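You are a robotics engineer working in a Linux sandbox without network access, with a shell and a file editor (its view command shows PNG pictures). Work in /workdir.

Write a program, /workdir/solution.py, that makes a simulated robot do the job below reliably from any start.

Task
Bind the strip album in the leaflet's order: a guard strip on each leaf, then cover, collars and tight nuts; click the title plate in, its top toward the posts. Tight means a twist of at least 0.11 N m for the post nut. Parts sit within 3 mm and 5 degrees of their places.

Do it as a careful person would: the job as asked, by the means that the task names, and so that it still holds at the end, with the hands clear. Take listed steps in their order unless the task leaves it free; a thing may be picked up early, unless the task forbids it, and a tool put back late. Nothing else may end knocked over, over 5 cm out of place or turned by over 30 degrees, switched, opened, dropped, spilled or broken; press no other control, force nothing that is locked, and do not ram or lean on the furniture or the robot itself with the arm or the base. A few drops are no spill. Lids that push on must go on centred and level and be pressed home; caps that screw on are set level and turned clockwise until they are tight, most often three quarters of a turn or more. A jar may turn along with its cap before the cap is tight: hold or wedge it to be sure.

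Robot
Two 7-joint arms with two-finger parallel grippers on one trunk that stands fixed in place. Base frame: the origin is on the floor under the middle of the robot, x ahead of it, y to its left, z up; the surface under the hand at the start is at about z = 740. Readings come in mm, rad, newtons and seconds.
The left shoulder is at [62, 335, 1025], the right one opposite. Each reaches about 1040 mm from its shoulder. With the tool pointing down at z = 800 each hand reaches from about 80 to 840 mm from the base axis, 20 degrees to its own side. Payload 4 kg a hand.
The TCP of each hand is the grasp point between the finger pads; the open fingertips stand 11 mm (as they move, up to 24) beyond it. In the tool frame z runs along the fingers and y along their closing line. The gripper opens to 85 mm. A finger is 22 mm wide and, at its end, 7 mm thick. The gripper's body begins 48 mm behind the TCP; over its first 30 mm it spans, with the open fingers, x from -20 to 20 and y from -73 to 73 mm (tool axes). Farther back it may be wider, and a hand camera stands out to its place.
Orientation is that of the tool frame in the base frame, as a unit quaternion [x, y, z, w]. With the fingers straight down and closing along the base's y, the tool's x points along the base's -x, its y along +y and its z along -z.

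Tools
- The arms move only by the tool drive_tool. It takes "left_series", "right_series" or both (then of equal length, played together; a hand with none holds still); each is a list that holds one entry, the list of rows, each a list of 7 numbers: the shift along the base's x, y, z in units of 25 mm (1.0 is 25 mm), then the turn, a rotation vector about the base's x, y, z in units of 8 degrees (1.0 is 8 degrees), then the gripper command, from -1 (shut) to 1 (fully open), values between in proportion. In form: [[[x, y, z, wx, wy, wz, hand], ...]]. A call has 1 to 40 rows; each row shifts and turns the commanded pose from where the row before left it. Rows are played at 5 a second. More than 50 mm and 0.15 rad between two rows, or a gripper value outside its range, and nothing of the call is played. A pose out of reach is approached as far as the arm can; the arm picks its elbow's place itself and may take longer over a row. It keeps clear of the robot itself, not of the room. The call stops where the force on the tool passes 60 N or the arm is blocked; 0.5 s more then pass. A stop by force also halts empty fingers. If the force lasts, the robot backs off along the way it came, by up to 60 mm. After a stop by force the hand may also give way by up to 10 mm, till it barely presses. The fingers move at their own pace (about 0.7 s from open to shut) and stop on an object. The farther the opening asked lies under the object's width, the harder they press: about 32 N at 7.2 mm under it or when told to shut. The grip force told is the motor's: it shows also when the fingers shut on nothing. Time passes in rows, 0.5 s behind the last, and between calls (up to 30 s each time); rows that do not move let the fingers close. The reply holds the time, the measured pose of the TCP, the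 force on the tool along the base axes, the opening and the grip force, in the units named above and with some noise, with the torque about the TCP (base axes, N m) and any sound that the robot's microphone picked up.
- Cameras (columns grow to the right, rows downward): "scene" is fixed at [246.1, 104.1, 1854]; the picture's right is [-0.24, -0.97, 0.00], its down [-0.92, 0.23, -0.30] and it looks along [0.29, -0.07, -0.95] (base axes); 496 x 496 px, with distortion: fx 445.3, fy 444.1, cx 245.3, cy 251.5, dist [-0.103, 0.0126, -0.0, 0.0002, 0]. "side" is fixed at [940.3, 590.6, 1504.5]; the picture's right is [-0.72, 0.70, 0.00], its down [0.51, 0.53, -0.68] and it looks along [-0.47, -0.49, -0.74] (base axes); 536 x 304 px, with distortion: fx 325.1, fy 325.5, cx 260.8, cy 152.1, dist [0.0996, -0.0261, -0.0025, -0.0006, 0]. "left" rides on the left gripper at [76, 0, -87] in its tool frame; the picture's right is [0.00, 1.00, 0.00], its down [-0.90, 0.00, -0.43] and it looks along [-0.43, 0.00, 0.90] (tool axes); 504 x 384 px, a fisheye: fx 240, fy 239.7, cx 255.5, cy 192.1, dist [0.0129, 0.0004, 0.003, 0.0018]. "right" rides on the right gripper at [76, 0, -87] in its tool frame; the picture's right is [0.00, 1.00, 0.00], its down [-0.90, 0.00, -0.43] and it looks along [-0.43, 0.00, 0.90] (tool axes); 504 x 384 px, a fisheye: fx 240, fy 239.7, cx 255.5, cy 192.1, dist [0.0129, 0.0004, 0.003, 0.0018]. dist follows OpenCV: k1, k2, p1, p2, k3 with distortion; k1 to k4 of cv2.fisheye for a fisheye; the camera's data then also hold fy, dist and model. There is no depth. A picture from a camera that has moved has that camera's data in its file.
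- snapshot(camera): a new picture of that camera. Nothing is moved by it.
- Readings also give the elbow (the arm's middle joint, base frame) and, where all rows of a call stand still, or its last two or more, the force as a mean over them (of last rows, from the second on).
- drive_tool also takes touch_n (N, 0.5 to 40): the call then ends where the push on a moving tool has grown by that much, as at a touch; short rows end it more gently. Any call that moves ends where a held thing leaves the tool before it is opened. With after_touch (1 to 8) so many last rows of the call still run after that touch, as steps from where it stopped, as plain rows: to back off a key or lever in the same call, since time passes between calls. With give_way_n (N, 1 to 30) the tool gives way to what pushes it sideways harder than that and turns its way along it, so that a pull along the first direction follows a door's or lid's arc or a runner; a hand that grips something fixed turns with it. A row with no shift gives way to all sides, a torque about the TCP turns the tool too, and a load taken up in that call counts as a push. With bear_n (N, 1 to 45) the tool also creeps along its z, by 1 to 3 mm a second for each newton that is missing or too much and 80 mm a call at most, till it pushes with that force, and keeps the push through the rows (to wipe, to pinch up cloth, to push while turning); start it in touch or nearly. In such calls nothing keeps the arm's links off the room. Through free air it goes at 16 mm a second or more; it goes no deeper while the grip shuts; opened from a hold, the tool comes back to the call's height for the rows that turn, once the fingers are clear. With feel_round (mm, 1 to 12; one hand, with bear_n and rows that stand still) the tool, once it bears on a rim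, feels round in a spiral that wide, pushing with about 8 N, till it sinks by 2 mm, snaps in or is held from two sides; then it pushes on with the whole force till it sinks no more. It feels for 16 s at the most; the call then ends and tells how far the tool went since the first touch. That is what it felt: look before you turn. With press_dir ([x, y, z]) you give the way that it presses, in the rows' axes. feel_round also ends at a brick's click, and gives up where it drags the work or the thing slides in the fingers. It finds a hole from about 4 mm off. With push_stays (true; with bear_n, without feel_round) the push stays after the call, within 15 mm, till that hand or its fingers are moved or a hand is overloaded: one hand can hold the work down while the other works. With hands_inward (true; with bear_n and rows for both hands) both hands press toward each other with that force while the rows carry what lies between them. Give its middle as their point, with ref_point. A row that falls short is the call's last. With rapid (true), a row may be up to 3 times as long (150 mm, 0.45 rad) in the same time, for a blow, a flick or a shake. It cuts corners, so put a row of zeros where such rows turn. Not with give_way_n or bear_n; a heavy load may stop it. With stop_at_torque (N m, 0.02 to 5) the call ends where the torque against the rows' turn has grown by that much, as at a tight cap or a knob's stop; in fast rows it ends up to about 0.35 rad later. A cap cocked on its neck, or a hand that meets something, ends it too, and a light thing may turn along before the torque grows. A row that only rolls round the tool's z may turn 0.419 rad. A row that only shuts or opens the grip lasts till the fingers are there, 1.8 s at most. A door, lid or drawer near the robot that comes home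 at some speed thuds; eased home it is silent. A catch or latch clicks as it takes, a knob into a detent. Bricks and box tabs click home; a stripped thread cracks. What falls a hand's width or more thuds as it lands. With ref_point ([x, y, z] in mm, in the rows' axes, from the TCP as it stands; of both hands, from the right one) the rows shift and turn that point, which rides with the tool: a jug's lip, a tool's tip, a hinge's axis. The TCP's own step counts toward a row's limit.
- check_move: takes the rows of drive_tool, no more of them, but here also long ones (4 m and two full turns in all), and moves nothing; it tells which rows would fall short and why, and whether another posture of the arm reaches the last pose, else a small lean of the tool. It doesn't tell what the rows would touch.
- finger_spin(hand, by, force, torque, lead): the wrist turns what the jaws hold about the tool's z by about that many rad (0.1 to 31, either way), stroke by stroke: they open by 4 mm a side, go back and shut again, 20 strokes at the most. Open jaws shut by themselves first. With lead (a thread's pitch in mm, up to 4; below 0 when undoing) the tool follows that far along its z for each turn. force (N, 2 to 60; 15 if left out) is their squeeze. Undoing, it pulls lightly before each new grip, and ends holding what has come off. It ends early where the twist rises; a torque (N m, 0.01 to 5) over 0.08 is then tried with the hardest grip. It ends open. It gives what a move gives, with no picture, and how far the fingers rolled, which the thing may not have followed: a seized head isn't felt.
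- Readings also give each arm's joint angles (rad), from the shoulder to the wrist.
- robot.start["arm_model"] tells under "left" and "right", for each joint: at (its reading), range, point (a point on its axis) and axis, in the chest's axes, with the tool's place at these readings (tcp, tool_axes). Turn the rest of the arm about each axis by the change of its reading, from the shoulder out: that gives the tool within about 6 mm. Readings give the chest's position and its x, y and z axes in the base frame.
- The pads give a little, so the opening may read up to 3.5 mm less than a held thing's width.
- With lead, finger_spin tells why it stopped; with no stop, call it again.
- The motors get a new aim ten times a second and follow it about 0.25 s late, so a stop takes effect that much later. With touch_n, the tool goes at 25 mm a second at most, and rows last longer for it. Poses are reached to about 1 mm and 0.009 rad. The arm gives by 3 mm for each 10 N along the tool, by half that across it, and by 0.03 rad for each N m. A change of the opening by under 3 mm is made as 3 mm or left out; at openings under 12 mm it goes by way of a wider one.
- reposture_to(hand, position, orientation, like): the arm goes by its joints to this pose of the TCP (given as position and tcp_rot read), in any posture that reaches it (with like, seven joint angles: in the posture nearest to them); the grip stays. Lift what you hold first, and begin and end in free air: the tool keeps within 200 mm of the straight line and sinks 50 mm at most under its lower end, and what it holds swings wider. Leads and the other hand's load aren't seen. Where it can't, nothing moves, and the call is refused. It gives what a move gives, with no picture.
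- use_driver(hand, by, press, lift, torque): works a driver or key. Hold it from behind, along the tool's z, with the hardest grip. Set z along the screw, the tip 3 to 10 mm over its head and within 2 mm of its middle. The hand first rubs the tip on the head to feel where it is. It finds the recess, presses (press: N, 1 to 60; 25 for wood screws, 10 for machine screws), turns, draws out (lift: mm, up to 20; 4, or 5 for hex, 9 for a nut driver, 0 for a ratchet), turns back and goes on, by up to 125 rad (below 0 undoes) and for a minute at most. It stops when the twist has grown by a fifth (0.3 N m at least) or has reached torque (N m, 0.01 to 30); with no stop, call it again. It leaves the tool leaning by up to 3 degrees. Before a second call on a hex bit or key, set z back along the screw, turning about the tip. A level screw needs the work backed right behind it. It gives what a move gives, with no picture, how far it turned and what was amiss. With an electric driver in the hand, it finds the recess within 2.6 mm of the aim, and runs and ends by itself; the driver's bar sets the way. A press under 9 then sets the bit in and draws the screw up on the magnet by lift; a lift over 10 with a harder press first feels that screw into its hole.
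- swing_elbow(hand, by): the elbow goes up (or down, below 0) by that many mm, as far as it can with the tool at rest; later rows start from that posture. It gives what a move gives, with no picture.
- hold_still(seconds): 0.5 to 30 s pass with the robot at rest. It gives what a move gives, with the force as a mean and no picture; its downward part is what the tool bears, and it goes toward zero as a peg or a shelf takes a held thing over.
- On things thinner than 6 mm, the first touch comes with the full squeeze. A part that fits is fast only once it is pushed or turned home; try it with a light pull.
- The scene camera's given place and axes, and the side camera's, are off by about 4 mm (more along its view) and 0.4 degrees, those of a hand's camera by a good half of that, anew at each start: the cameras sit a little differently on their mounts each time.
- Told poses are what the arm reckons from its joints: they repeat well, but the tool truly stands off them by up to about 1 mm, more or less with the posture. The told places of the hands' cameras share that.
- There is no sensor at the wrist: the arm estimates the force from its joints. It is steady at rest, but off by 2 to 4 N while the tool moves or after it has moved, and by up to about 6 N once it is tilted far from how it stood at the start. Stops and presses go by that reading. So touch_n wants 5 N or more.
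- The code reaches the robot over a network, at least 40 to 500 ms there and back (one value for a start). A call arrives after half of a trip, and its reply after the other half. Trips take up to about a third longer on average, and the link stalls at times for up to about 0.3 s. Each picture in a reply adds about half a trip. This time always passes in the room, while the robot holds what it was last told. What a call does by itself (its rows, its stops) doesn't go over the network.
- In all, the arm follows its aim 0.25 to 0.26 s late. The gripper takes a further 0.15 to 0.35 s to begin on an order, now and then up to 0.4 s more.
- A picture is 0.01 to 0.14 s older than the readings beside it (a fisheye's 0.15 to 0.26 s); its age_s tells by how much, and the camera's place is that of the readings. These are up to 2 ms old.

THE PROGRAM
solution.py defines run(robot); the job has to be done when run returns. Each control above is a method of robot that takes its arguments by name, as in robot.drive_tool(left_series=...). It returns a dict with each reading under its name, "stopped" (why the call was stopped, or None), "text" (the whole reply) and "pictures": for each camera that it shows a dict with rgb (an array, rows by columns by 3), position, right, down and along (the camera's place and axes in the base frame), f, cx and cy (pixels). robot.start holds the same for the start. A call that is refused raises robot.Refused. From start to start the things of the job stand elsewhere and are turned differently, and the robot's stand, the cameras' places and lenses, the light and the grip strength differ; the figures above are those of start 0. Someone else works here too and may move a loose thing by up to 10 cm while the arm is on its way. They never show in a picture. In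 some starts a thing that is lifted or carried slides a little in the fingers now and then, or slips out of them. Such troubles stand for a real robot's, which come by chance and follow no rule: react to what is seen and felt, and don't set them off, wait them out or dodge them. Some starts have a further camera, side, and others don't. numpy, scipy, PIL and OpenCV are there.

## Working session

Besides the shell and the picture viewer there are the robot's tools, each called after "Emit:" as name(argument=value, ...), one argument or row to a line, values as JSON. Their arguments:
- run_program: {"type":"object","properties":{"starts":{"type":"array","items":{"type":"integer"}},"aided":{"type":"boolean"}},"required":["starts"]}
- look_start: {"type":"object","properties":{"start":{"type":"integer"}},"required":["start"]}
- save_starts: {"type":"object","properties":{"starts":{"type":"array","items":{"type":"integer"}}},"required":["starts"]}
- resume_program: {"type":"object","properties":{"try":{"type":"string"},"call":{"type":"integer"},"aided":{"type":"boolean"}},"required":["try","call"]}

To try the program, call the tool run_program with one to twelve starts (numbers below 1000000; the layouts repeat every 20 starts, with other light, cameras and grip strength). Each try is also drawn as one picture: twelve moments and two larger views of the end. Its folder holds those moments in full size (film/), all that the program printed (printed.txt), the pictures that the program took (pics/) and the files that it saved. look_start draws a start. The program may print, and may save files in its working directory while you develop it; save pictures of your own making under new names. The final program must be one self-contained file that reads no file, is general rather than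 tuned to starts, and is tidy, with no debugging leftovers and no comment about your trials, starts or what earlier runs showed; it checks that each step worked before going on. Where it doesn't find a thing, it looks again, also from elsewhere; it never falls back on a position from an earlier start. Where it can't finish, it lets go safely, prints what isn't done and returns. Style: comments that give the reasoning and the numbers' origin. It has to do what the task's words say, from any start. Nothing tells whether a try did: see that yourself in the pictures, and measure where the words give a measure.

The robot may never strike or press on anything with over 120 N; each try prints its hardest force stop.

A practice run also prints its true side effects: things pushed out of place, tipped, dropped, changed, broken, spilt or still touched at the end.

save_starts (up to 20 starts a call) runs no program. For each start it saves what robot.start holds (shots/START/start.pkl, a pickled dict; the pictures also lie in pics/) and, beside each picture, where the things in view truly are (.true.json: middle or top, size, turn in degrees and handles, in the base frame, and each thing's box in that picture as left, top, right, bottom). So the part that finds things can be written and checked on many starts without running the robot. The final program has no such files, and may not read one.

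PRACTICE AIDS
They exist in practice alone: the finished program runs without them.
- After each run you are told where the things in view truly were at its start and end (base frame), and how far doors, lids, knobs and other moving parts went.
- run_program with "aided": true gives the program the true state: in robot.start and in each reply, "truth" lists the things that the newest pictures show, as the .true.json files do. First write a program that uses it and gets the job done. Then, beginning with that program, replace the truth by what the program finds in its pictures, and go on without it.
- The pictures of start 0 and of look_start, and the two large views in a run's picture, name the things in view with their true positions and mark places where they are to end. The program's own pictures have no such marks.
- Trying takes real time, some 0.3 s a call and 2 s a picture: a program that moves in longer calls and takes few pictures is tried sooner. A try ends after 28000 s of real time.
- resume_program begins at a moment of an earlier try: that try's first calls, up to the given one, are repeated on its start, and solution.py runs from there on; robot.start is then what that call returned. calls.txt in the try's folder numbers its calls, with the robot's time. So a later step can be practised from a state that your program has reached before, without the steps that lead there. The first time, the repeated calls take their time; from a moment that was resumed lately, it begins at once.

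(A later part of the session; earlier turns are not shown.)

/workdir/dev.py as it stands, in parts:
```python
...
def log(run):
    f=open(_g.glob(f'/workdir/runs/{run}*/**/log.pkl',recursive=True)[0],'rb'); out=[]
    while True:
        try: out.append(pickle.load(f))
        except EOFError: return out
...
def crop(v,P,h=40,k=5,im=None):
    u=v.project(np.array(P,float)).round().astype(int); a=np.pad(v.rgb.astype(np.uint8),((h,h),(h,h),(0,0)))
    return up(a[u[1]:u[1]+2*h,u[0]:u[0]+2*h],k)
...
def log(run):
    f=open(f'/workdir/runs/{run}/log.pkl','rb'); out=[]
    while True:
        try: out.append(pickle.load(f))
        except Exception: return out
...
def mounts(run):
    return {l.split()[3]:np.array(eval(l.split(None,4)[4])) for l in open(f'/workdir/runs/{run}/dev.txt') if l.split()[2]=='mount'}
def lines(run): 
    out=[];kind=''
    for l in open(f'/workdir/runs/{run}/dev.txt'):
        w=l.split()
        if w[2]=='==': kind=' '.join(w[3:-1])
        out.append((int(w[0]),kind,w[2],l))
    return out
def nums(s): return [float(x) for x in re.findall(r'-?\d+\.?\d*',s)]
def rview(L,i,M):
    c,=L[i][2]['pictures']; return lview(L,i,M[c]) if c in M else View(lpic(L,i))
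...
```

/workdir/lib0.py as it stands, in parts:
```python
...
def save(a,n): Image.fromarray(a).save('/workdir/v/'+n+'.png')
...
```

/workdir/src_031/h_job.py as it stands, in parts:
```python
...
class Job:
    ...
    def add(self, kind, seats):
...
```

Emit:
run_program(
  starts=[40,42,43,45,48,49,51,52,53,55,56,59],
  aided=true,
)

```text
start 40: the program ran to its end; ended at 1055 s after 530 calls; force stops 0; side effects: none; picture: runs/031_start40/film.png
truly, at the start (base frame, mm): album back board middle [584.0, -1.0, 773.0], turned -173.0 degrees; yellow album leaf middle [595.0, -171.0, 753.0], turned -75.0 degrees; guard strip middle [416.0, 369.0, 752.0], turned -90.0 degrees; blue album leaf middle [431.0, 165.0, 753.0], turned -97.0 degrees; guard strip middle [461.0, 369.0, 752.0], turned -90.0 degrees; red album leaf middle [511.0, -193.0, 753.0], turned -75.0 degrees; guard strip middle [506.0, 368.0, 752.0], turned -90.0 degrees; green album leaf middle [604.0, 143.0, 753.0], turned -97.0 degrees; guard strip middle [551.0, 368.0, 752.0], turned -90.0 degrees; orange album leaf middle [427.0, -216.0, 753.0], turned -75.0 degrees; guard strip middle [596.0, 368.0, 752.0], turned -90.0 degrees; purple album leaf middle [517.0, 154.0, 753.0], turned -97.0 degrees; guard strip middle [641.0, 368.0, 752.0], turned -90.0 degrees; album cover middle [483.0, -409.0, 753.0], turned -117.0 degrees; post collar middle [682.0, -136.0, 743.0], turned 67.0 degrees; post collar middle [674.0, 176.0, 743.0], turned -48.0 degrees
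truly, at the end (base frame, mm): album back board middle [587.0, -2.0, 773.0], turned -173.0 degrees; yellow album leaf middle [587.0, -2.0, 751.0], turned -173.0 degrees; guard strip middle [590.0, -22.0, 758.0], turned -173.0 degrees; blue album leaf middle [587.0, -2.0, 757.0], turned -173.0 degrees; guard strip middle [590.0, -21.0, 770.0], turned -173.0 degrees; red album leaf middle [588.0, -1.0, 763.0], turned -173.0 degrees; guard strip middle [589.0, -21.0, 752.0], turned -173.0 degrees; green album leaf middle [587.0, -2.0, 769.0], turned -173.0 degrees; guard strip middle [590.0, -22.0, 764.0], turned -173.0 degrees; orange album leaf middle [587.0, -2.0, 775.0], turned -173.0 degrees; guard strip middle [590.0, -21.0, 776.0], turned -173.0 degrees; purple album leaf middle [588.0, -2.0, 781.0], turned -173.0 degrees; guard strip middle [590.0, -21.0, 782.0], turned -173.0 degrees; album cover middle [592.0, -40.0, 768.0], turned -173.0 degrees; post collar middle [682.0, -136.0, 743.0], turned 67.0 degrees; post collar middle [674.0, 176.0, 743.0], turned -48.0 degrees

start 42: the program ran to its end; ended at 1252 s after 686 calls; force stops 0; side effects: none; picture: runs/031_start42/film.png
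truly, at the start (base frame, mm): album back board middle [576.0, -25.0, 773.0], turned 178.0 degrees; yellow album leaf middle [593.0, -152.0, 753.0], turned -89.0 degrees; guard strip middle [410.0, 420.0, 752.0], turned -87.0 degrees; blue album leaf middle [483.0, 124.0, 753.0], turned -91.0 degrees; guard strip middle [455.0, 423.0, 752.0], turned -87.0 degrees; red album leaf middle [506.0, -154.0, 753.0], turned -89.0 degrees; guard strip middle [499.0, 425.0, 752.0], turned -87.0 degrees; green album leaf middle [657.0, 122.0, 753.0], turned -91.0 degrees; guard strip middle [544.0, 427.0, 752.0], turned -87.0 degrees; orange album leaf middle [419.0, -156.0, 753.0], turned -89.0 degrees; guard strip middle [589.0, 429.0, 752.0], turned -87.0 degrees; purple album leaf middle [570.0, 123.0, 753.0], turned -91.0 degrees; guard strip middle [634.0, 432.0, 752.0], turned -87.0 degrees; album cover middle [563.0, -373.0, 753.0], turned -78.0 degrees; post collar middle [449.0, 284.0, 743.0], turned 10.0 degrees; post collar middle [470.0, 5.0, 743.0], turned 28.0 degrees
truly, at the end (base frame, mm): album back board middle [576.0, -23.0, 773.0], turned 177.0 degrees; yellow album leaf middle [576.0, -23.0, 751.0], turned 177.0 degrees; guard strip middle [575.0, -43.0, 752.0], turned 177.0 degrees; blue album leaf middle [576.0, -22.0, 757.0], turned 177.0 degrees; guard strip middle [575.0, -42.0, 770.0], turned 177.0 degrees; red album leaf middle [576.0, -23.0, 763.0], turned 177.0 degrees; guard strip middle [574.0, -42.0, 758.0], turned 177.0 degrees; green album leaf middle [576.0, -22.0, 769.0], turned 177.0 degrees; guard strip middle [575.0, -42.0, 782.0], turned 177.0 degrees; orange album leaf middle [576.0, -23.0, 775.0], turned 177.0 degrees;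 guard strip middle [575.0, -42.0, 776.0], turned 177.0 degrees; purple album leaf middle [576.0, -23.0, 781.0], turned 177.0 degrees; guard strip middle [575.0, -42.0, 764.0], turned 177.0 degrees; album cover middle [575.0, -22.0, 788.0], turned 177.0 degrees; post collar middle [624.0, -45.0, 794.0], turned 11.0 degrees; post collar middle [525.0, -40.0, 794.0], turned -68.0 degrees

start 43: the program ran to its end; ended at 1360 s after 696 calls; force stops 0; side effects: none; picture: runs/031_start43/film.png
truly, at the start (base frame, mm): album back board middle [475.0, -8.0, 773.0], turned -88.0 degrees; yellow album leaf middle [520.0, -202.0, 753.0], turned -93.0 degrees; guard strip middle [276.0, 360.0, 752.0], turned -96.0 degrees; blue album leaf middle [342.0, 158.0, 753.0], turned -86.0 degrees; guard strip middle [321.0, 355.0, 752.0], turned -96.0 degrees; red album leaf middle [433.0, -198.0, 753.0], turned -93.0 degrees; guard strip middle [366.0, 351.0, 752.0], turned -96.0 degrees; green album leaf middle [516.0, 172.0, 753.0], turned -86.0 degrees; guard strip middle [411.0, 346.0, 752.0], turned -96.0 degrees; orange album leaf middle [346.0, -194.0, 753.0], turned -93.0 degrees; guard strip middle [455.0, 342.0, 752.0], turned -96.0 degrees; purple album leaf middle [429.0, 165.0, 753.0], turned -86.0 degrees; guard strip middle [500.0, 338.0, 752.0], turned -96.0 degrees; album cover middle [613.0, -330.0, 753.0], turned -90.0 degrees; post collar middle [286.0, -179.0, 743.0], turned -173.0 degrees; post collar middle [263.0, -303.0, 743.0], turned -43.0 degrees
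truly, at the end (base frame, mm): album back board middle [474.0, -6.0, 773.0], turned -87.0 degrees; yellow album leaf middle [474.0, -6.0, 751.0], turned -87.0 degrees; guard strip middle [495.0, -4.0, 776.0], turned 93.0 degrees; blue album leaf middle [475.0, -5.0, 757.0], turned -87.0 degrees; guard strip middle [494.0, -4.0, 752.0], turned 93.0 degrees; red album leaf middle [474.0, -5.0, 763.0], turned -86.0 degrees; guard strip middle [494.0, -4.0, 758.0], turned 93.0 degrees; green album leaf middle [474.0, -5.0, 769.0], turned -87.0 degrees; guard strip middle [394.0, -15.0, 747.0], turned 94.0 degrees; orange album leaf middle [474.0, -5.0, 775.0], turned -87.0 degrees; purple album leaf middle [475.0, -5.0, 781.0], turned -87.0 degrees; guard strip middle [495.0, -5.0, 764.0], turned 93.0 degrees; album cover middle [475.0, -6.0, 788.0], turned -87.0 degrees; post collar middle [496.0, -54.0, 794.0], turned 138.0 degrees; post collar middle [492.0, 46.0, 794.0], turned -47.0 degrees; title plate middle [466.0, -6.0, 792.0], turned -87.0 degrees

start 45: the program ran to its end; ended at 466 s after 204 calls; force stops 0; side effects: none; picture: runs/031_start45/film.png
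truly, at the start (base frame, mm): album back board middle [440.0, 29.0, 773.0], turned -91.0 degrees; yellow album leaf middle [461.0, -137.0, 753.0], turned -85.0 degrees; guard strip middle [403.0, 428.0, 752.0], turned -99.0 degrees; blue album leaf middle [301.0, 220.0, 753.0], turned -94.0 degrees; guard strip middle [448.0, 420.0, 752.0], turned -99.0 degrees; red album leaf middle [374.0, -144.0, 753.0], turned -85.0 degrees; guard strip middle [492.0, 413.0, 752.0], turned -99.0 degrees; green album leaf middle [475.0, 208.0, 753.0], turned -94.0 degrees; guard strip middle [537.0, 405.0, 752.0], turned -99.0 degrees; orange album leaf middle [287.0, -151.0, 753.0], turned -85.0 degrees; guard strip middle [581.0, 398.0, 752.0], turned -99.0 degrees; purple album leaf middle [388.0, 214.0, 753.0], turned -94.0 degrees; guard strip middle [625.0, 391.0, 752.0], turned -99.0 degrees; album cover middle [527.0, -376.0, 753.0], turned -104.0 degrees; post collar middle [500.0, 143.0, 743.0], turned 128.0 degrees; post collar middle [379.0, 13.0, 743.0], turned -112.0 degrees
truly, at the end (base frame, mm): album back board middle [440.0, 28.0, 773.0], turned -92.0 degrees; yellow album leaf middle [440.0, 28.0, 751.0], turned -92.0 degrees; guard strip middle [460.0, 28.0, 752.0], turned 88.0 degrees; blue album leaf middle [439.0, 28.0, 757.0], turned -92.0 degrees; guard strip middle [448.0, 420.0, 752.0], turned -99.0 degrees; red album leaf middle [448.0, 29.0, 787.0], turned -92.0 degrees; guard strip middle [460.0, 28.0, 758.0], turned 88.0 degrees; green album leaf middle [476.0, 208.0, 753.0], turned -94.0 degrees; guard strip middle [537.0, 405.0, 752.0], turned -99.0 degrees; orange album leaf middle [287.0, -151.0, 753.0], turned -85.0 degrees; guard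 strip middle [378.0, -142.0, 752.0], turned 94.0 degrees; purple album leaf middle [389.0, 214.0, 753.0], turned -94.0 degrees; guard strip middle [626.0, 390.0, 752.0], turned -99.0 degrees; album cover middle [527.0, -376.0, 753.0], turned -104.0 degrees; post collar middle [500.0, 143.0, 743.0], turned 128.0 degrees; post collar middle [377.0, 10.0, 743.0], turned -115.0 degrees

start 48: the program ran to its end; ended at 1754 s after 782 calls; force stops 0; side effects: none; picture: runs/031_start48/film.png
truly, at the start (base frame, mm): album back board middle [566.0, 11.0, 773.0], turned -19.0 degrees; yellow album leaf middle [600.0, -134.0, 753.0], turned -79.0 degrees; guard strip middle [421.0, 395.0, 752.0], turned -82.0 degrees; blue album leaf middle [495.0, 198.0, 753.0], turned -93.0 degrees; guard strip middle [466.0, 401.0, 752.0], turned -82.0 degrees; red album leaf middle [514.0, -151.0, 753.0], turned -79.0 degrees; guard strip middle [510.0, 407.0, 752.0], turned -82.0 degrees; green album leaf middle [669.0, 190.0, 753.0], turned -93.0 degrees; guard strip middle [555.0, 414.0, 752.0], turned -82.0 degrees; orange album leaf middle [429.0, -168.0, 753.0], turned -79.0 degrees; guard strip middle [600.0, 420.0, 752.0], turned -82.0 degrees; purple album leaf middle [582.0, 194.0, 753.0], turned -93.0 degrees; guard strip middle [644.0, 426.0, 752.0], turned -82.0 degrees; album cover middle [772.0, -294.0, 753.0], turned -99.0 degrees; post collar middle [582.0, 100.0, 743.0], turned 121.0 degrees; post collar middle [415.0, 4.0, 743.0], turned -52.0 degrees
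truly, at the end (base frame, mm): album back board middle [564.0, 13.0, 773.0], turned -18.0 degrees; yellow album leaf middle [564.0, 13.0, 751.0], turned -18.0 degrees; guard strip middle [570.0, 32.0, 764.0], turned -18.0 degrees; blue album leaf middle [564.0, 13.0, 757.0], turned -18.0 degrees; guard strip middle [569.0, 32.0, 758.0], turned -18.0 degrees; red album leaf middle [563.0, 13.0, 763.0], turned -17.0 degrees; guard strip middle [570.0, 33.0, 752.0], turned -18.0 degrees; green album leaf middle [564.0, 13.0, 769.0], turned -18.0 degrees; guard strip middle [570.0, 32.0, 770.0], turned -18.0 degrees; orange album leaf middle [564.0, 13.0, 775.0], turned -18.0 degrees; guard strip middle [570.0, 32.0, 776.0], turned -18.0 degrees; purple album leaf middle [564.0, 13.0, 781.0], turned -18.0 degrees; guard strip middle [571.0, 32.0, 782.0], turned -18.0 degrees; album cover middle [564.0, 14.0, 788.0], turned -18.0 degrees; post collar middle [522.0, 48.0, 794.0], turned 88.0 degrees; post collar middle [617.0, 18.0, 794.0], turned 150.0 degrees

start 49: the program ran to its end; ended at 1304 s after 653 calls; force stops 0; side effects: none; picture: runs/031_start49/film.png
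truly, at the start (base frame, mm): album back board middle [466.0, 61.0, 773.0], turned -94.0 degrees; yellow album leaf middle [566.0, -108.0, 753.0], turned -86.0 degrees; guard strip middle [323.0, 468.0, 752.0], turned -90.0 degrees; blue album leaf middle [417.0, 263.0, 753.0], turned -93.0 degrees; guard strip middle [368.0, 468.0, 752.0], turned -90.0 degrees; red album leaf middle [479.0, -114.0, 753.0], turned -86.0 degrees; guard strip middle [413.0, 468.0, 752.0], turned -90.0 degrees; green album leaf middle [591.0, 255.0, 753.0], turned -93.0 degrees; guard strip middle [458.0, 469.0, 752.0], turned -90.0 degrees; orange album leaf middle [393.0, -120.0, 753.0], turned -86.0 degrees; guard strip middle [503.0, 469.0, 752.0], turned -90.0 degrees; purple album leaf middle [504.0, 259.0, 753.0], turned -93.0 degrees; guard strip middle [548.0, 469.0, 752.0], turned -90.0 degrees; album cover middle [546.0, -299.0, 753.0], turned -104.0 degrees; post collar middle [325.0, 153.0, 743.0], turned 120.0 degrees; post collar middle [355.0, 34.0, 743.0], turned 171.0 degrees
truly, at the end (base frame, mm): album back board middle [463.0, 64.0, 773.0], turned -93.0 degrees; yellow album leaf middle [462.0, 64.0, 751.0], turned -93.0 degrees; guard strip middle [482.0, 63.0, 770.0], turned -93.0 degrees; blue album leaf middle [463.0, 64.0, 757.0], turned -93.0 degrees; guard strip middle [482.0, 63.0, 764.0], turned -93.0 degrees; red album leaf middle [463.0, 64.0, 763.0], turned -93.0 degrees; guard strip middle [483.0, 63.0, 752.0], turned -93.0 degrees; green album leaf middle [463.0, 64.0, 769.0], turned -93.0 degrees; guard strip middle [483.0, 63.0, 776.0], turned -93.0 degrees; orange album leaf middle [463.0, 64.0, 775.0], turned -93.0 degrees; guard strip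 middle [483.0, 63.0, 758.0], turned -93.0 degrees; purple album leaf middle [463.0, 64.0, 781.0], turned -93.0 degrees; album cover middle [463.0, 64.0, 788.0], turned -93.0 degrees; post collar middle [485.0, 112.0, 794.0], turned -122.0 degrees; post collar middle [481.0, 13.0, 794.0], turned 84.0 degrees; title plate middle [454.0, 64.0, 792.0], turned -92.0 degrees

start 51: the program ran to its end; ended at 1526 s after 649 calls; force stops 0; side effects: sa leaf5 on the floor; picture: runs/031_start51/film.png
truly, at the start (base frame, mm): album back board middle [403.0, 18.0, 773.0], turned 92.0 degrees; yellow album leaf middle [616.0, -152.0, 753.0], turned -90.0 degrees; guard strip middle [466.0, 400.0, 752.0], turned -94.0 degrees; blue album leaf middle [440.0, 229.0, 753.0], turned -93.0 degrees; guard strip middle [511.0, 397.0, 752.0], turned -94.0 degrees; red album leaf middle [529.0, -152.0, 753.0], turned -90.0 degrees; guard strip middle [556.0, 394.0, 752.0], turned -94.0 degrees; green album leaf middle [614.0, 220.0, 753.0], turned -93.0 degrees; guard strip middle [601.0, 391.0, 752.0], turned -94.0 degrees; orange album leaf middle [442.0, -153.0, 753.0], turned -90.0 degrees; guard strip middle [646.0, 388.0, 752.0], turned -94.0 degrees; purple album leaf middle [527.0, 224.0, 753.0], turned -93.0 degrees; guard strip middle [691.0, 385.0, 752.0], turned -94.0 degrees; album cover middle [466.0, -360.0, 753.0], turned -104.0 degrees; post collar middle [537.0, 90.0, 743.0], turned 97.0 degrees; post collar middle [615.0, 80.0, 743.0], turned -99.0 degrees
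truly, at the end (base frame, mm): album back board middle [401.0, 13.0, 773.0], turned 91.0 degrees; yellow album leaf middle [401.0, 13.0, 751.0], turned 92.0 degrees; guard strip middle [381.0, 12.0, 776.0], turned -88.0 degrees; blue album leaf middle [401.0, 13.0, 757.0], turned 92.0 degrees; guard strip middle [381.0, 13.0, 770.0], turned -89.0 degrees; red album leaf middle [401.0, 13.0, 763.0], turned 91.0 degrees; guard strip middle [559.0, 394.0, 752.0], turned -94.0 degrees; green album leaf middle [400.0, 13.0, 769.0], turned 91.0 degrees; guard strip middle [381.0, 13.0, 758.0], turned -88.0 degrees; orange album leaf middle [401.0, 13.0, 775.0], turned 91.0 degrees; guard strip middle [381.0, 13.0, 752.0], turned -89.0 degrees; purple album leaf middle [294.0, -59.0, 3.0], turned 111.0 degrees; guard strip middle [381.0, 12.0, 764.0], turned -88.0 degrees; album cover middle [400.0, 12.0, 782.0], turned 91.0 degrees; post collar middle [380.0, 62.0, 788.0], turned 153.0 degrees; post collar middle [382.0, -37.0, 788.0], turned -80.0 degrees

start 52: the program ran to its end; ended at 1571 s after 860 calls; force stops 0; side effects: none; picture: runs/031_start52/film.png
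truly, at the start (base frame, mm): album back board middle [697.0, -25.0, 773.0], turned -72.0 degrees; yellow album leaf middle [690.0, -203.0, 753.0], turned -86.0 degrees; guard strip middle [554.0, 379.0, 752.0], turned -104.0 degrees; blue album leaf middle [543.0, 165.0, 753.0], turned -90.0 degrees; guard strip middle [598.0, 368.0, 752.0], turned -104.0 degrees; red album leaf middle [603.0, -209.0, 753.0], turned -86.0 degrees; guard strip middle [641.0, 357.0, 752.0], turned -104.0 degrees; green album leaf middle [717.0, 165.0, 753.0], turned -90.0 degrees; guard strip middle [685.0, 346.0, 752.0], turned -104.0 degrees; orange album leaf middle [516.0, -214.0, 753.0], turned -86.0 degrees; guard strip middle [729.0, 335.0, 752.0], turned -104.0 degrees; purple album leaf middle [630.0, 165.0, 753.0], turned -90.0 degrees; guard strip middle [772.0, 325.0, 752.0], turned -104.0 degrees; album cover middle [788.0, -379.0, 753.0], turned -81.0 degrees; post collar middle [783.0, 164.0, 743.0], turned -177.0 degrees; post collar middle [467.0, 61.0, 743.0], turned -139.0 degrees
truly, at the end (base frame, mm): album back board middle [665.0, -31.0, 773.0], turned -73.0 degrees; yellow album leaf middle [666.0, -31.0, 751.0], turned -72.0 degrees; guard strip middle [684.0, -25.0, 770.0], turned 107.0 degrees; blue album leaf middle [666.0, -31.0, 757.0], turned -73.0 degrees; guard strip middle [684.0, -25.0, 776.0], turned 107.0 degrees; red album leaf middle [666.0, -30.0, 763.0], turned -73.0 degrees; guard strip middle [684.0, -25.0, 764.0], turned 107.0 degrees; green album leaf middle [666.0, -31.0, 769.0], turned -73.0 degrees; guard strip middle [684.0, -25.0, 758.0], turned 107.0 degrees; orange album leaf middle [666.0, -31.0, 775.0], turned -73.0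 degrees; guard strip middle [684.0, -25.0, 752.0], turned 108.0 degrees; purple album leaf middle [665.0, -31.0, 781.0], turned -73.0 degrees; guard strip middle [685.0, -25.0, 782.0], turned 107.0 degrees; album cover middle [666.0, -31.0, 788.0], turned -73.0 degrees; post collar middle [699.0, -72.0, 794.0], turned 173.0 degrees; post collar middle [670.0, 23.0, 794.0], turned 13.0 degrees

start 53: the program ran to its end; ended at 1595 s after 857 calls; force stops 0; side effects: none; picture: runs/031_start53/film.png
truly, at the start (base frame, mm): album back board middle [589.0, 38.0, 773.0], turned -83.0 degrees; yellow album leaf middle [672.0, -163.0, 753.0], turned -93.0 degrees; guard strip middle [421.0, 377.0, 752.0], turned -90.0 degrees; blue album leaf middle [460.0, 198.0, 753.0], turned -85.0 degrees; guard strip middle [466.0, 376.0, 752.0], turned -90.0 degrees; red album leaf middle [585.0, -159.0, 753.0], turned -93.0 degrees; guard strip middle [511.0, 376.0, 752.0], turned -90.0 degrees; green album leaf middle [634.0, 213.0, 753.0], turned -85.0 degrees; guard strip middle [556.0, 376.0, 752.0], turned -90.0 degrees; orange album leaf middle [498.0, -155.0, 753.0], turned -93.0 degrees; guard strip middle [601.0, 376.0, 752.0], turned -90.0 degrees; purple album leaf middle [547.0, 205.0, 753.0], turned -85.0 degrees; guard strip middle [646.0, 376.0, 752.0], turned -90.0 degrees; album cover middle [711.0, -356.0, 753.0], turned -93.0 degrees; post collar middle [409.0, -3.0, 743.0], turned -115.0 degrees; post collar middle [428.0, -293.0, 743.0], turned -72.0 degrees
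truly, at the end (base frame, mm): album back board middle [586.0, 25.0, 773.0], turned -85.0 degrees; yellow album leaf middle [586.0, 26.0, 751.0], turned -85.0 degrees; guard strip middle [605.0, 28.0, 764.0], turned -85.0 degrees; blue album leaf middle [586.0, 26.0, 757.0], turned -85.0 degrees; guard strip middle [605.0, 27.0, 776.0], turned -85.0 degrees; red album leaf middle [585.0, 25.0, 763.0], turned -85.0 degrees; guard strip middle [605.0, 27.0, 758.0], turned -85.0 degrees; green album leaf middle [585.0, 26.0, 769.0], turned -85.0 degrees; guard strip middle [606.0, 27.0, 752.0], turned -85.0 degrees; orange album leaf middle [586.0, 26.0, 775.0], turned -85.0 degrees; guard strip middle [605.0, 27.0, 782.0], turned -85.0 degrees; purple album leaf middle [585.0, 25.0, 781.0], turned -85.0 degrees; guard strip middle [605.0, 27.0, 770.0], turned -85.0 degrees; album cover middle [586.0, 25.0, 788.0], turned -85.0 degrees; post collar middle [610.0, -22.0, 794.0], turned 82.0 degrees; post collar middle [601.0, 76.0, 794.0], turned 117.0 degrees

start 55: the program ran to its end; ended at 1232 s after 649 calls; force stops 0; side effects: none; picture: runs/031_start55/film.png
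truly, at the start (base frame, mm): album back board middle [622.0, 49.0, 773.0], turned -88.0 degrees; yellow album leaf middle [710.0, -134.0, 753.0], turned -87.0 degrees; guard strip middle [612.0, 412.0, 752.0], turned -95.0 degrees; blue album leaf middle [513.0, 209.0, 753.0], turned -84.0 degrees; guard strip middle [657.0, 408.0, 752.0], turned -95.0 degrees; red album leaf middle [623.0, -138.0, 753.0], turned -87.0 degrees; guard strip middle [701.0, 404.0, 752.0], turned -95.0 degrees; green album leaf middle [686.0, 228.0, 753.0], turned -84.0 degrees; guard strip middle [746.0, 399.0, 752.0], turned -95.0 degrees; orange album leaf middle [536.0, -143.0, 753.0], turned -87.0 degrees; guard strip middle [791.0, 395.0, 752.0], turned -95.0 degrees; purple album leaf middle [599.0, 218.0, 753.0], turned -84.0 degrees; guard strip middle [836.0, 391.0, 752.0], turned -95.0 degrees; album cover middle [581.0, -344.0, 753.0], turned -58.0 degrees; post collar middle [451.0, -254.0, 743.0], turned -130.0 degrees; post collar middle [729.0, -7.0, 743.0], turned -159.0 degrees
truly, at the end (base frame, mm): album back board middle [622.0, 46.0, 773.0], turned -90.0 degrees; yellow album leaf middle [622.0, 46.0, 751.0], turned -90.0 degrees; guard strip middle [641.0, 46.0, 770.0], turned 90.0 degrees; blue album leaf middle [622.0, 46.0, 757.0], turned -90.0 degrees; guard strip middle [642.0, 46.0, 764.0], turned 90.0 degrees; red album leaf middle [622.0, 45.0, 763.0], turned -90.0 degrees; guard strip middle [641.0, 46.0, 752.0], turned 90.0 degrees; green album leaf middle [622.0, 46.0, 769.0], turned -90.0 degrees; guard strip middle [642.0, 46.0, 758.0], turned 90.0 degrees; orange album leaf middle [622.0, 45.0, 775.0], turned -89.0 degrees; guard strip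 middle [642.0, 45.0, 776.0], turned 91.0 degrees; purple album leaf middle [622.0, 46.0, 781.0], turned -90.0 degrees; guard strip middle [642.0, 46.0, 782.0], turned 91.0 degrees; album cover middle [622.0, 46.0, 788.0], turned -90.0 degrees; post collar middle [643.0, -4.0, 794.0], turned -135.0 degrees; post collar middle [642.0, 96.0, 794.0], turned -158.0 degrees

start 56: the program ran to its end; ended at 1366 s after 660 calls; force stops 0; side effects: none; picture: runs/031_start56/film.png
truly, at the start (base frame, mm): album back board middle [578.0, -69.0, 773.0], turned -97.0 degrees; yellow album leaf middle [675.0, -265.0, 753.0], turned -99.0 degrees; guard strip middle [436.0, 287.0, 752.0], turned -87.0 degrees; blue album leaf middle [464.0, 101.0, 753.0], turned -90.0 degrees; guard strip middle [481.0, 289.0, 752.0], turned -87.0 degrees; red album leaf middle [589.0, -253.0, 753.0], turned -99.0 degrees; guard strip middle [526.0, 291.0, 752.0], turned -87.0 degrees; green album leaf middle [638.0, 100.0, 753.0], turned -90.0 degrees; guard strip middle [571.0, 294.0, 752.0], turned -87.0 degrees; orange album leaf middle [503.0, -240.0, 753.0], turned -99.0 degrees; guard strip middle [616.0, 296.0, 752.0], turned -87.0 degrees; purple album leaf middle [551.0, 100.0, 753.0], turned -90.0 degrees; guard strip middle [661.0, 298.0, 752.0], turned -87.0 degrees; album cover middle [614.0, -459.0, 753.0], turned -102.0 degrees; post collar middle [504.0, -110.0, 743.0], turned 1.0 degrees; post collar middle [420.0, -163.0, 743.0], turned -19.0 degrees
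truly, at the end (base frame, mm): album back board middle [574.0, -73.0, 773.0], turned -96.0 degrees; yellow album leaf middle [574.0, -73.0, 751.0], turned -96.0 degrees; guard strip middle [594.0, -75.0, 776.0], turned -96.0 degrees; blue album leaf middle [574.0, -73.0, 757.0], turned -96.0 degrees; guard strip middle [594.0, -75.0, 764.0], turned -96.0 degrees; red album leaf middle [574.0, -73.0, 763.0], turned -96.0 degrees; guard strip middle [594.0, -75.0, 770.0], turned -96.0 degrees; green album leaf middle [574.0, -73.0, 769.0], turned -96.0 degrees; guard strip middle [594.0, -75.0, 758.0], turned -96.0 degrees; orange album leaf middle [574.0, -73.0, 775.0], turned -96.0 degrees; guard strip middle [594.0, -75.0, 752.0], turned -96.0 degrees; purple album leaf middle [574.0, -73.0, 781.0], turned -96.0 degrees; guard strip middle [594.0, -75.0, 782.0], turned -96.0 degrees; album cover middle [574.0, -73.0, 788.0], turned -96.0 degrees; post collar middle [599.0, -25.0, 794.0], turned -87.0 degrees; post collar middle [589.0, -124.0, 794.0], turned -46.0 degrees

start 59: the program ran to its end; ended at 575 s after 219 calls; force stops 0; side effects: none; picture: runs/031_start59/film.png
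truly, at the start (base frame, mm): album back board middle [475.0, -78.0, 773.0], turned -39.0 degrees; yellow album leaf middle [597.0, -267.0, 753.0], turned -92.0 degrees; guard strip middle [360.0, 315.0, 752.0], turned -91.0 degrees; blue album leaf middle [330.0, 123.0, 753.0], turned -97.0 degrees; guard strip middle [405.0, 314.0, 752.0], turned -91.0 degrees; red album leaf middle [510.0, -263.0, 753.0], turned -92.0 degrees; guard strip middle [450.0, 313.0, 752.0], turned -91.0 degrees; green album leaf middle [503.0, 103.0, 753.0], turned -97.0 degrees; guard strip middle [495.0, 312.0, 752.0], turned -91.0 degrees; orange album leaf middle [423.0, -260.0, 753.0], turned -92.0 degrees; guard strip middle [540.0, 312.0, 752.0], turned -91.0 degrees; purple album leaf middle [416.0, 113.0, 753.0], turned -97.0 degrees; guard strip middle [585.0, 311.0, 752.0], turned -91.0 degrees; album cover middle [556.0, -448.0, 753.0], turned -123.0 degrees; post collar middle [317.0, -108.0, 743.0], turned -24.0 degrees; post collar middle [305.0, -21.0, 743.0], turned 32.0 degrees
truly, at the end (base frame, mm): album back board middle [476.0, -76.0, 773.0], turned -39.0 degrees; yellow album leaf middle [476.0, -76.0, 751.0], turned -39.0 degrees; guard strip middle [489.0, -61.0, 752.0], turned -39.0 degrees; blue album leaf middle [485.0, -66.0, 782.0], turned -39.0 degrees; guard strip middle [411.0, 314.0, 752.0], turned -91.0 degrees; red album leaf middle [510.0, -252.0, 753.0], turned -90.0 degrees; guard strip middle [456.0, 313.0, 752.0], turned -91.0 degrees; green album leaf middle [502.0, 102.0, 753.0], turned -97.0 degrees; guard strip middle [501.0, 313.0, 752.0], turned -91.0 degrees; orange album leaf middle [422.0, -261.0, 753.0], turned -91.0 degrees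; guard strip middle [546.0, 312.0, 752.0], turned -91.0 degrees; purple album leaf middle [417.0, 113.0, 753.0], turned -97.0 degrees; guard strip middle [591.0, 311.0, 752.0], turned -91.0 degrees; album cover middle [556.0, -448.0, 753.0], turned -123.0 degrees; post collar middle [317.0, -108.0, 743.0], turned -24.0 degrees; post collar middle [305.0, -21.0, 743.0], turned 32.0 degrees
```

```bash
cd /workdir && for d in runs/031_*; do echo $d; grep "DROP\|TROUBLE\|OK\|FAILED\|DONE\|TIME\|STOPPED" $d/dev.txt | grep -v "not in the fingers" | sed 's/TROUBLE//; s/ the / /' | awk '{$2=""; printf "%s; ", $0} END {print ""}'; done
```

```text
runs/031_start40
66  DROP guard strip 18 18; 81  something is in way of the guard strip; 96  guard strip had to be drawn clear first; 117  OK guard strip 4; 171  DROP red leaf 6 20; 203  OK red leaf 2; 212  DROP guard strip 17 18; 264  OK guard strip 3; 361  DROP purple leaf 12 17; 393  OK purple leaf 1; 426  DROP cover 2 8; 529  no cover is to be seen within reach; 529  FAILED cover; 
runs/031_start42
91  DROP blue leaf 8 19; 113  OK blue leaf 1; 186  DROP green leaf 15 19; 208  OK green leaf 1; 216  DROP guard strip 19 20; 251  OK guard strip 1; 347  DROP cover 6 21; 378  OK cover 1; 388  DROP title plate 9 21; 421  OK title plate 1; 446  DROP collar 2 17; 468  OK collar 1; 476  DROP collar 17 19; 501  OK collar 1; 522  DROP nut 3 17; 556  nut is not in its place; 588  nut is not in its place; 648  OK nut 4; 685  no nut is to be seen within reach; 685  FAILED nut; 685  DONE; 
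runs/031_start43
172  DROP green leaf 6 15; 211  OK green leaf 1; 220  DROP guard strip 25 29; 282  OK guard strip 2; 291  DROP orange leaf 2 14; 312  OK orange leaf 1; 417  no guard strip is to be seen within reach; 417  FAILED guard strip; 427  DROP cover 7 7; 431  OK cover 1; 441  DROP title plate 12 18; 470  OK title plate 1; 494  DROP collar 4 15; 523  OK collar 1; 531  DROP collar 2 9; 570  OK collar 1; 581  DROP nut 9 15; 613  nut is not in its place; 634  something is in way of the nut; 655  OK nut 3; 695  no nut is to be seen within reach; 695  FAILED nut; 695  DONE; 
runs/031_start45
67  DROP guard strip 20 29; 98  OK guard strip 1; 107  DROP blue leaf 10 14; 140  OK blue leaf 1; 173  DROP red leaf 7 7; 177  OK red leaf 1; 203  album is not to be seen; 203  FAILED guard strip; 
runs/031_start48
44  DROP yellow leaf 13 16; 76  OK yellow leaf 1; 86  DROP guard strip 7 18; 126  OK guard strip 1; 155  DROP guard strip 5 18; 187  OK guard strip 1; 196  DROP red leaf 8 15; 230  OK red leaf 1; 239  DROP guard strip 8 19; 278  OK guard strip 1; 288  DROP green leaf 8 8; 292  OK green leaf 1; 321  DROP orange leaf 8 15; 356  OK orange leaf 1; 365  DROP guard strip 3 18; 394  OK guard strip 1; 445  DROP cover 11 18; 475  OK cover 1; 487  DROP title plate 1 5; 518  title plate stays on the rim of its recess; 545  OK title plate 2; 569  DROP collar 12 15; 601  OK collar 1; 626  DROP collar 11 12; 649  OK collar 1; 658  DROP nut 12 15; 666  something is in way of the nut; 672  something is in way of the nut; 687  nut had to be drawn clear first; 744  OK nut 4; 782  OUT OF TIME; 
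runs/031_start49
67  DROP guard strip 16 21; 89  OK guard strip 1; 97  DROP blue leaf 10 14; 129  OK blue leaf 1; 183  DROP guard strip 20 21; 204  OK guard strip 1; 212  DROP green leaf 15 17; 243  OK green leaf 1; 319  DROP purple leaf 3 15; 349  OK purple leaf 1; 378  DROP cover 21 21; 411  cover had to be drawn clear first; 444  OK cover 4; 454  DROP title plate 1 18; 479  OK title plate 1; 503  DROP collar 12 12; 525  OK collar 1; 534  DROP collar 5 14; 581  OK collar 2; 590  DROP nut 13 13; 613  OK nut 1; 621  DROP nut 4 12; 651  OK nut 1; 651  DONE; 
runs/031_start51
129  DROP red leaf 18 30; 168  OK red leaf 1; 239  DROP orange leaf 5 29; 272  OK orange leaf 1; 283  DROP guard strip 7 7; 289  OK guard strip 1; 297  DROP purple leaf 21 29; 338  no purple leaf is to be seen within reach; 338  FAILED purple leaf; 346  DROP cover 11 32; 367  OK cover 1; 379  DROP title plate 4 5; 407  title plate did not click; 435  OK title plate 2; 462  DROP collar 3 4; 466  OK collar 1; 474  DROP collar 12 17; 495  OK collar 1; 505  DROP nut 12 15; 537  nut is not in its place; 594  OK nut 2; 648  no nut is to be seen within reach; 648  FAILED nut; 648  DONE; 
runs/031_start52
77  DROP guard strip 15 26; 92  something is in way of the guard strip; 123  OK guard strip 2; 133  DROP blue leaf 2 7; 173  OK blue leaf 1; 181  DROP guard strip 26 26; 208  OK guard strip 1; 219  DROP red leaf 1 7; 234  something is in way of the red leaf; 240  something is in way of the red leaf; 255  red leaf had to be drawn clear first; 262  something is in way of the red leaf; 268  something is in way of the red leaf; 283  red leaf had to be drawn clear first; 325  OK red leaf 8; 420  DROP guard strip 2 2; 448  OK guard strip 1; 498  guard strip sticks on the posts; 522  OK guard strip 1; 531  DROP cover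 1 20; 553  OK cover 1; 565  DROP title plate 3 5; 614  title plate had to be drawn clear first; 658  title plate had to be drawn clear first; 697  OK title plate 7; 721  DROP collar 12 14; 743  OK collar 1; 752  DROP collar 26 27; 752  left arm lost; 776  OK collar 1; 798  DROP nut 5 14; 828  OK nut 1; 837  DROP nut 4 13; 859  OK nut 1; 859  DONE; 
runs/031_start53
43  DROP yellow leaf 7 16; 83  OK yellow leaf 1; 94  DROP guard strip 2 8; 131  OK guard strip 1; 139  DROP blue leaf 6 13; 167  blue leaf has shifted in the fingers; 190  OK blue leaf 3; 267  DROP green leaf 15 15; 299  OK green leaf 1; 424  guard strip sticks on the posts; 455  OK guard strip 1; 464  DROP cover 11 22; 493  OK cover 1; 503  DROP title plate 1 19; 528  OK title plate 1; 552  DROP collar 6 13; 587  OK collar 1; 595  DROP collar 21 21; 618  OK collar 1; 638  DROP nut 12 16; 680  nut is not in its place; 710  nut is not in its place; 758  nut is not in its place; 826  no nut is to be seen within reach; 826  FAILED nut; 852  DROP nut 13 16; 856  OK nut 1; 856  DONE; 
runs/031_start55
65  DROP guard strip 7 8; 69  OK guard strip 1; 142  DROP guard strip 6 8; 146  OK guard strip 1; 156  DROP green leaf 2 7; 202  OK green leaf 1; 211  DROP guard strip 2 2; 234  OK guard strip 1; 243  DROP orange leaf 10 14; 264  OK orange leaf 1; 275  DROP guard strip 7 29; 306  OK guard strip 1; 314  DROP purple leaf 7 14; 354  OK purple leaf 1; 362  DROP guard strip 1 11; 401  OK guard strip 1; 410  DROP cover 4 21; 456  OK cover 1; 466  DROP title plate 5 23; 499  OK title plate 1; 526  DROP collar 1 4; 530  OK collar 1; 539  DROP collar 14 15; 561  OK collar 1; 571  DROP nut 12 17; 599  OK nut 1; 619  DROP nut 3 19; 648  OK nut 1; 648  DONE; 
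runs/031_start56
132  DROP red leaf 5 15; 173  OK red leaf 2; 202  DROP green leaf 9 15; 233  OK green leaf 1; 303  DROP purple leaf 4 13; 343  OK purple leaf 2; 372  DROP cover 12 21; 431  OK cover 1; 441  DROP title plate 5 19; 474  OK title plate 1; 499  DROP collar 5 12; 528  OK collar 1; 536  DROP collar 11 11; 561  OK collar 1; 571  DROP nut 4 23; 599  OK nut 1; 616  DROP nut 7 17; 659  OK nut 2; 659  DONE; 
runs/031_start59
40  DROP yellow leaf 2 15; 62  OK yellow leaf 1; 71  DROP guard strip 11 19; 106  OK guard strip 1; 118  DROP blue leaf 5 8; 136  something is in way of the blue leaf; 175  no blue leaf is to be seen within reach; 175  FAILED blue leaf; 183  DROP red leaf 7 14; 218  album is not to be seen; 218  FAILED red leaf; 
```

```bash
cd /workdir && cat > w.sh <<'E'
#!/bin/bash
# w.sh run a b [pattern to leave out]
awk -v a=$2 -v b=$3 '$1>=a && $1<=b' /workdir/runs/$1/dev.txt | grep -v "${4:-track\|wriggle\| == \|untwisted}" | awk '{$2=""; print}' | cut -c1-${5:-120}
E
chmod +x w.sh; ./w.sh 031_start42 522 660 'track\|wriggle\| == \|untwisted\|measure cover\|plan'
```

```text
522  DROP nut 3 17
522  TROUBLE the nut is not in the fingers
525  measure nut [426.9 56.2 740.0 y141.5 t0.0] 0.0 40
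531  around nut [(0.95, '[359.4 56.2 740.0 y-0.0 t0.0]'), (0.35, '[556.9 -31.3 740.0 y-0.0 t0.0]'), (0.2, '[541.9 -12.8 
533  measure nut [360.1 57.0 740.0 y-0.0 t0.0] 0.95 40
535  measure nut [359.6 57.5 740.0 y-0.0 t0.0] 0.98 40
535  agree [359.6 57.5 740.0 y-0.0 t0.0] 0.7
537  feel left [-0.1 -0.3 -0.1 0.0 -0.1 0.2] False
538  grip left nut 20.8 [0.3 -0.0 -24.6 0.0 0.0 0.0]
540  load [0.5 0.1 0.0 -0.0 -0.0 -0.0] 1.0 20.8
541  astray left [ 1.7 -0.8 -0.1 -0.2 0.3 -0.2]
543  load [0.1 0.0 0.0 -0.0 -0.0 -0.0] 1.0 20.8
545  feel left [-0.0 -0.2 11.3 0.1 -0.0 0.2] True
552  rise nut [-0.0 -0.0 -1.4 0.0 0.0 -0.0] 0.15
554  rise nut [-0.0 0.0 -0.2 0.0 0.0 0.0] 0.28
556  rise nut [-0.0 -0.0 -2.4 0.0 0.0 -0.0] 0.15
556  TROUBLE the nut is not in its place
558  rise nut [-0.0 -0.0 -1.3 0.0 0.0 -0.0] 0.2
560  rise nut [0.0 0.0 -0.2 0.0 0.0 0.0] 0.28
562  rise nut [0.0 0.0 -1.2 0.0 0.0 -0.0] 0.21
565  measure nut [505.2 -42.5 791.0 y3.0 t0.0] 0.92 40
567  measure nut [504.6 -42.1 791.0 y3.0 t0.0] 0.95 40
567  agree [504.7 -42.1 791.0 y3.0 t0.0] 0.7
569  feel right [0.5 -0.0 0.0 0.1 -0.0 0.0] False
570  grip right nut 20.8 [-0.5 -0.0 -24.9 0.0 0.0 0.0]
572  load [0.4 0.1 0.0 -0.0 -0.0 -0.0] 1.0 20.8
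574  load [1.2 0.0 0.0 0.0 0.0 -0.0] 1.0 20.8
576  feel right [0.5 -0.4 11.1 0.0 -0.0 0.1] True
581  astray right [ 0.3 0.7 1.3 -0. 0.2 -0.1]
584  rise nut [-0.0 -0.0 0.2 0.0 0.0 0.0] 0.15
586  rise nut [-0.0 -0.0 0.9 0.0 0.0 -0.0] 0.26
588  rise nut [-0.0 -0.0 0.9 0.0 0.0 -0.0] 0.25
588  TROUBLE the nut is not in its place
590  rise nut [-0.1 -0.0 12.1 0.0 0.0 -0.0] 0.18
592  rise nut [-0.0 -0.1 0.8 0.0 0.0 -0.0] 0.23
594  rise nut [-0.0 -0.0 0.5 0.0 0.0 0.0] 0.28
596  measure nut [526.9 -46.6 797.5 y74.4 t0.0] 0.42 40
602  around nut [(0.91, '[512.4 -57.5 740.0 y-0.0 t0.0]'), (0.46, '[562.4 -0.0 740.0 y-0.0 t0.0]'), (0.42, '[514.1 -55.6
604  measure nut [517.1 -44.3 791.0 y-0.0 t0.0] 0.4 40
606  measure nut [550.7 -30.2 740.0 y-0.0 t0.0] 0.35 40
608  measure nut [522.6 -48.9 791.0 y176.9 t0.0] 0.5 40
609  astray right [-1.3 -0.4 -1.1 0. 0.2 0.2]
624  survey nut [(0.93, '[515.0 -55.0 740.0 y-0.0 t0.0]'), (0.87, '[605.0 245.0 740.0 y-0.0 t0.0]'), (0.51, '[597.5 -62.
626  measure nut [515.2 -57.5 740.0 y-0.0 t0.0] 0.42 40
629  measure nut [604.5 246.0 740.0 y-0.0 t0.0] 0.98 40
631  measure nut [604.1 246.1 740.0 y-0.0 t0.0] 0.92 40
631  agree [604.1 246.1 740.0 y-0.0 t0.0] 0.4
633  feel left [0.5 -0.5 -0.8 0.1 -0.2 0.1] False
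634  grip left nut 20.8 [0.2 -0.0 -24.2 0.0 0.0 0.0]
636  load [-0.0 0.1 0.0 -0.0 0.0 -0.0] 1.0 20.8
637  astray left [-0.2 -1.5 -0.3 -0. -0. -0.2]
639  load [0.2 0.1 -0.0 0.0 0.0 0.0] 1.0 20.8
641  feel left [0.1 -0.2 9.2 0.0 -0.0 0.3] True
648  rise nut [0.0 -0.0 4.6 0.0 0.0 0.0] 0.88
648  OK nut 4
```

```bash
cd /workdir && cat > t46.py <<'E'
from dev import *
ims=[]
for s in (42,43,48,49,51,52,53,55,56):
    run=f'031_start{s}'; L=log(run); M=mounts(run); ls=lines(run); dropped=False
    for j,(i,k,w,l) in enumerate(ls):
        if k=='nut' and w=='DROP': dropped=True
        if k=='nut' and w=='agree' and dropped:
            p=nums(l.split('agree')[1])[:3]; v=rview(L,i,M)
            im=crop(v,np.add(p,(0,0,6)),28,3).copy(); cv2.putText(im,f'{s}:{i}',(2,12),0,0.45,(0,0,255),1); ims.append(im)
while len(ims)%7: ims.append(ims[0]*0)
save(np.vstack([np.hstack(ims[i:i+7]) for i in range(0,len(ims),7)]),'a')
E
python t46.py
```

```text
(no output)
```

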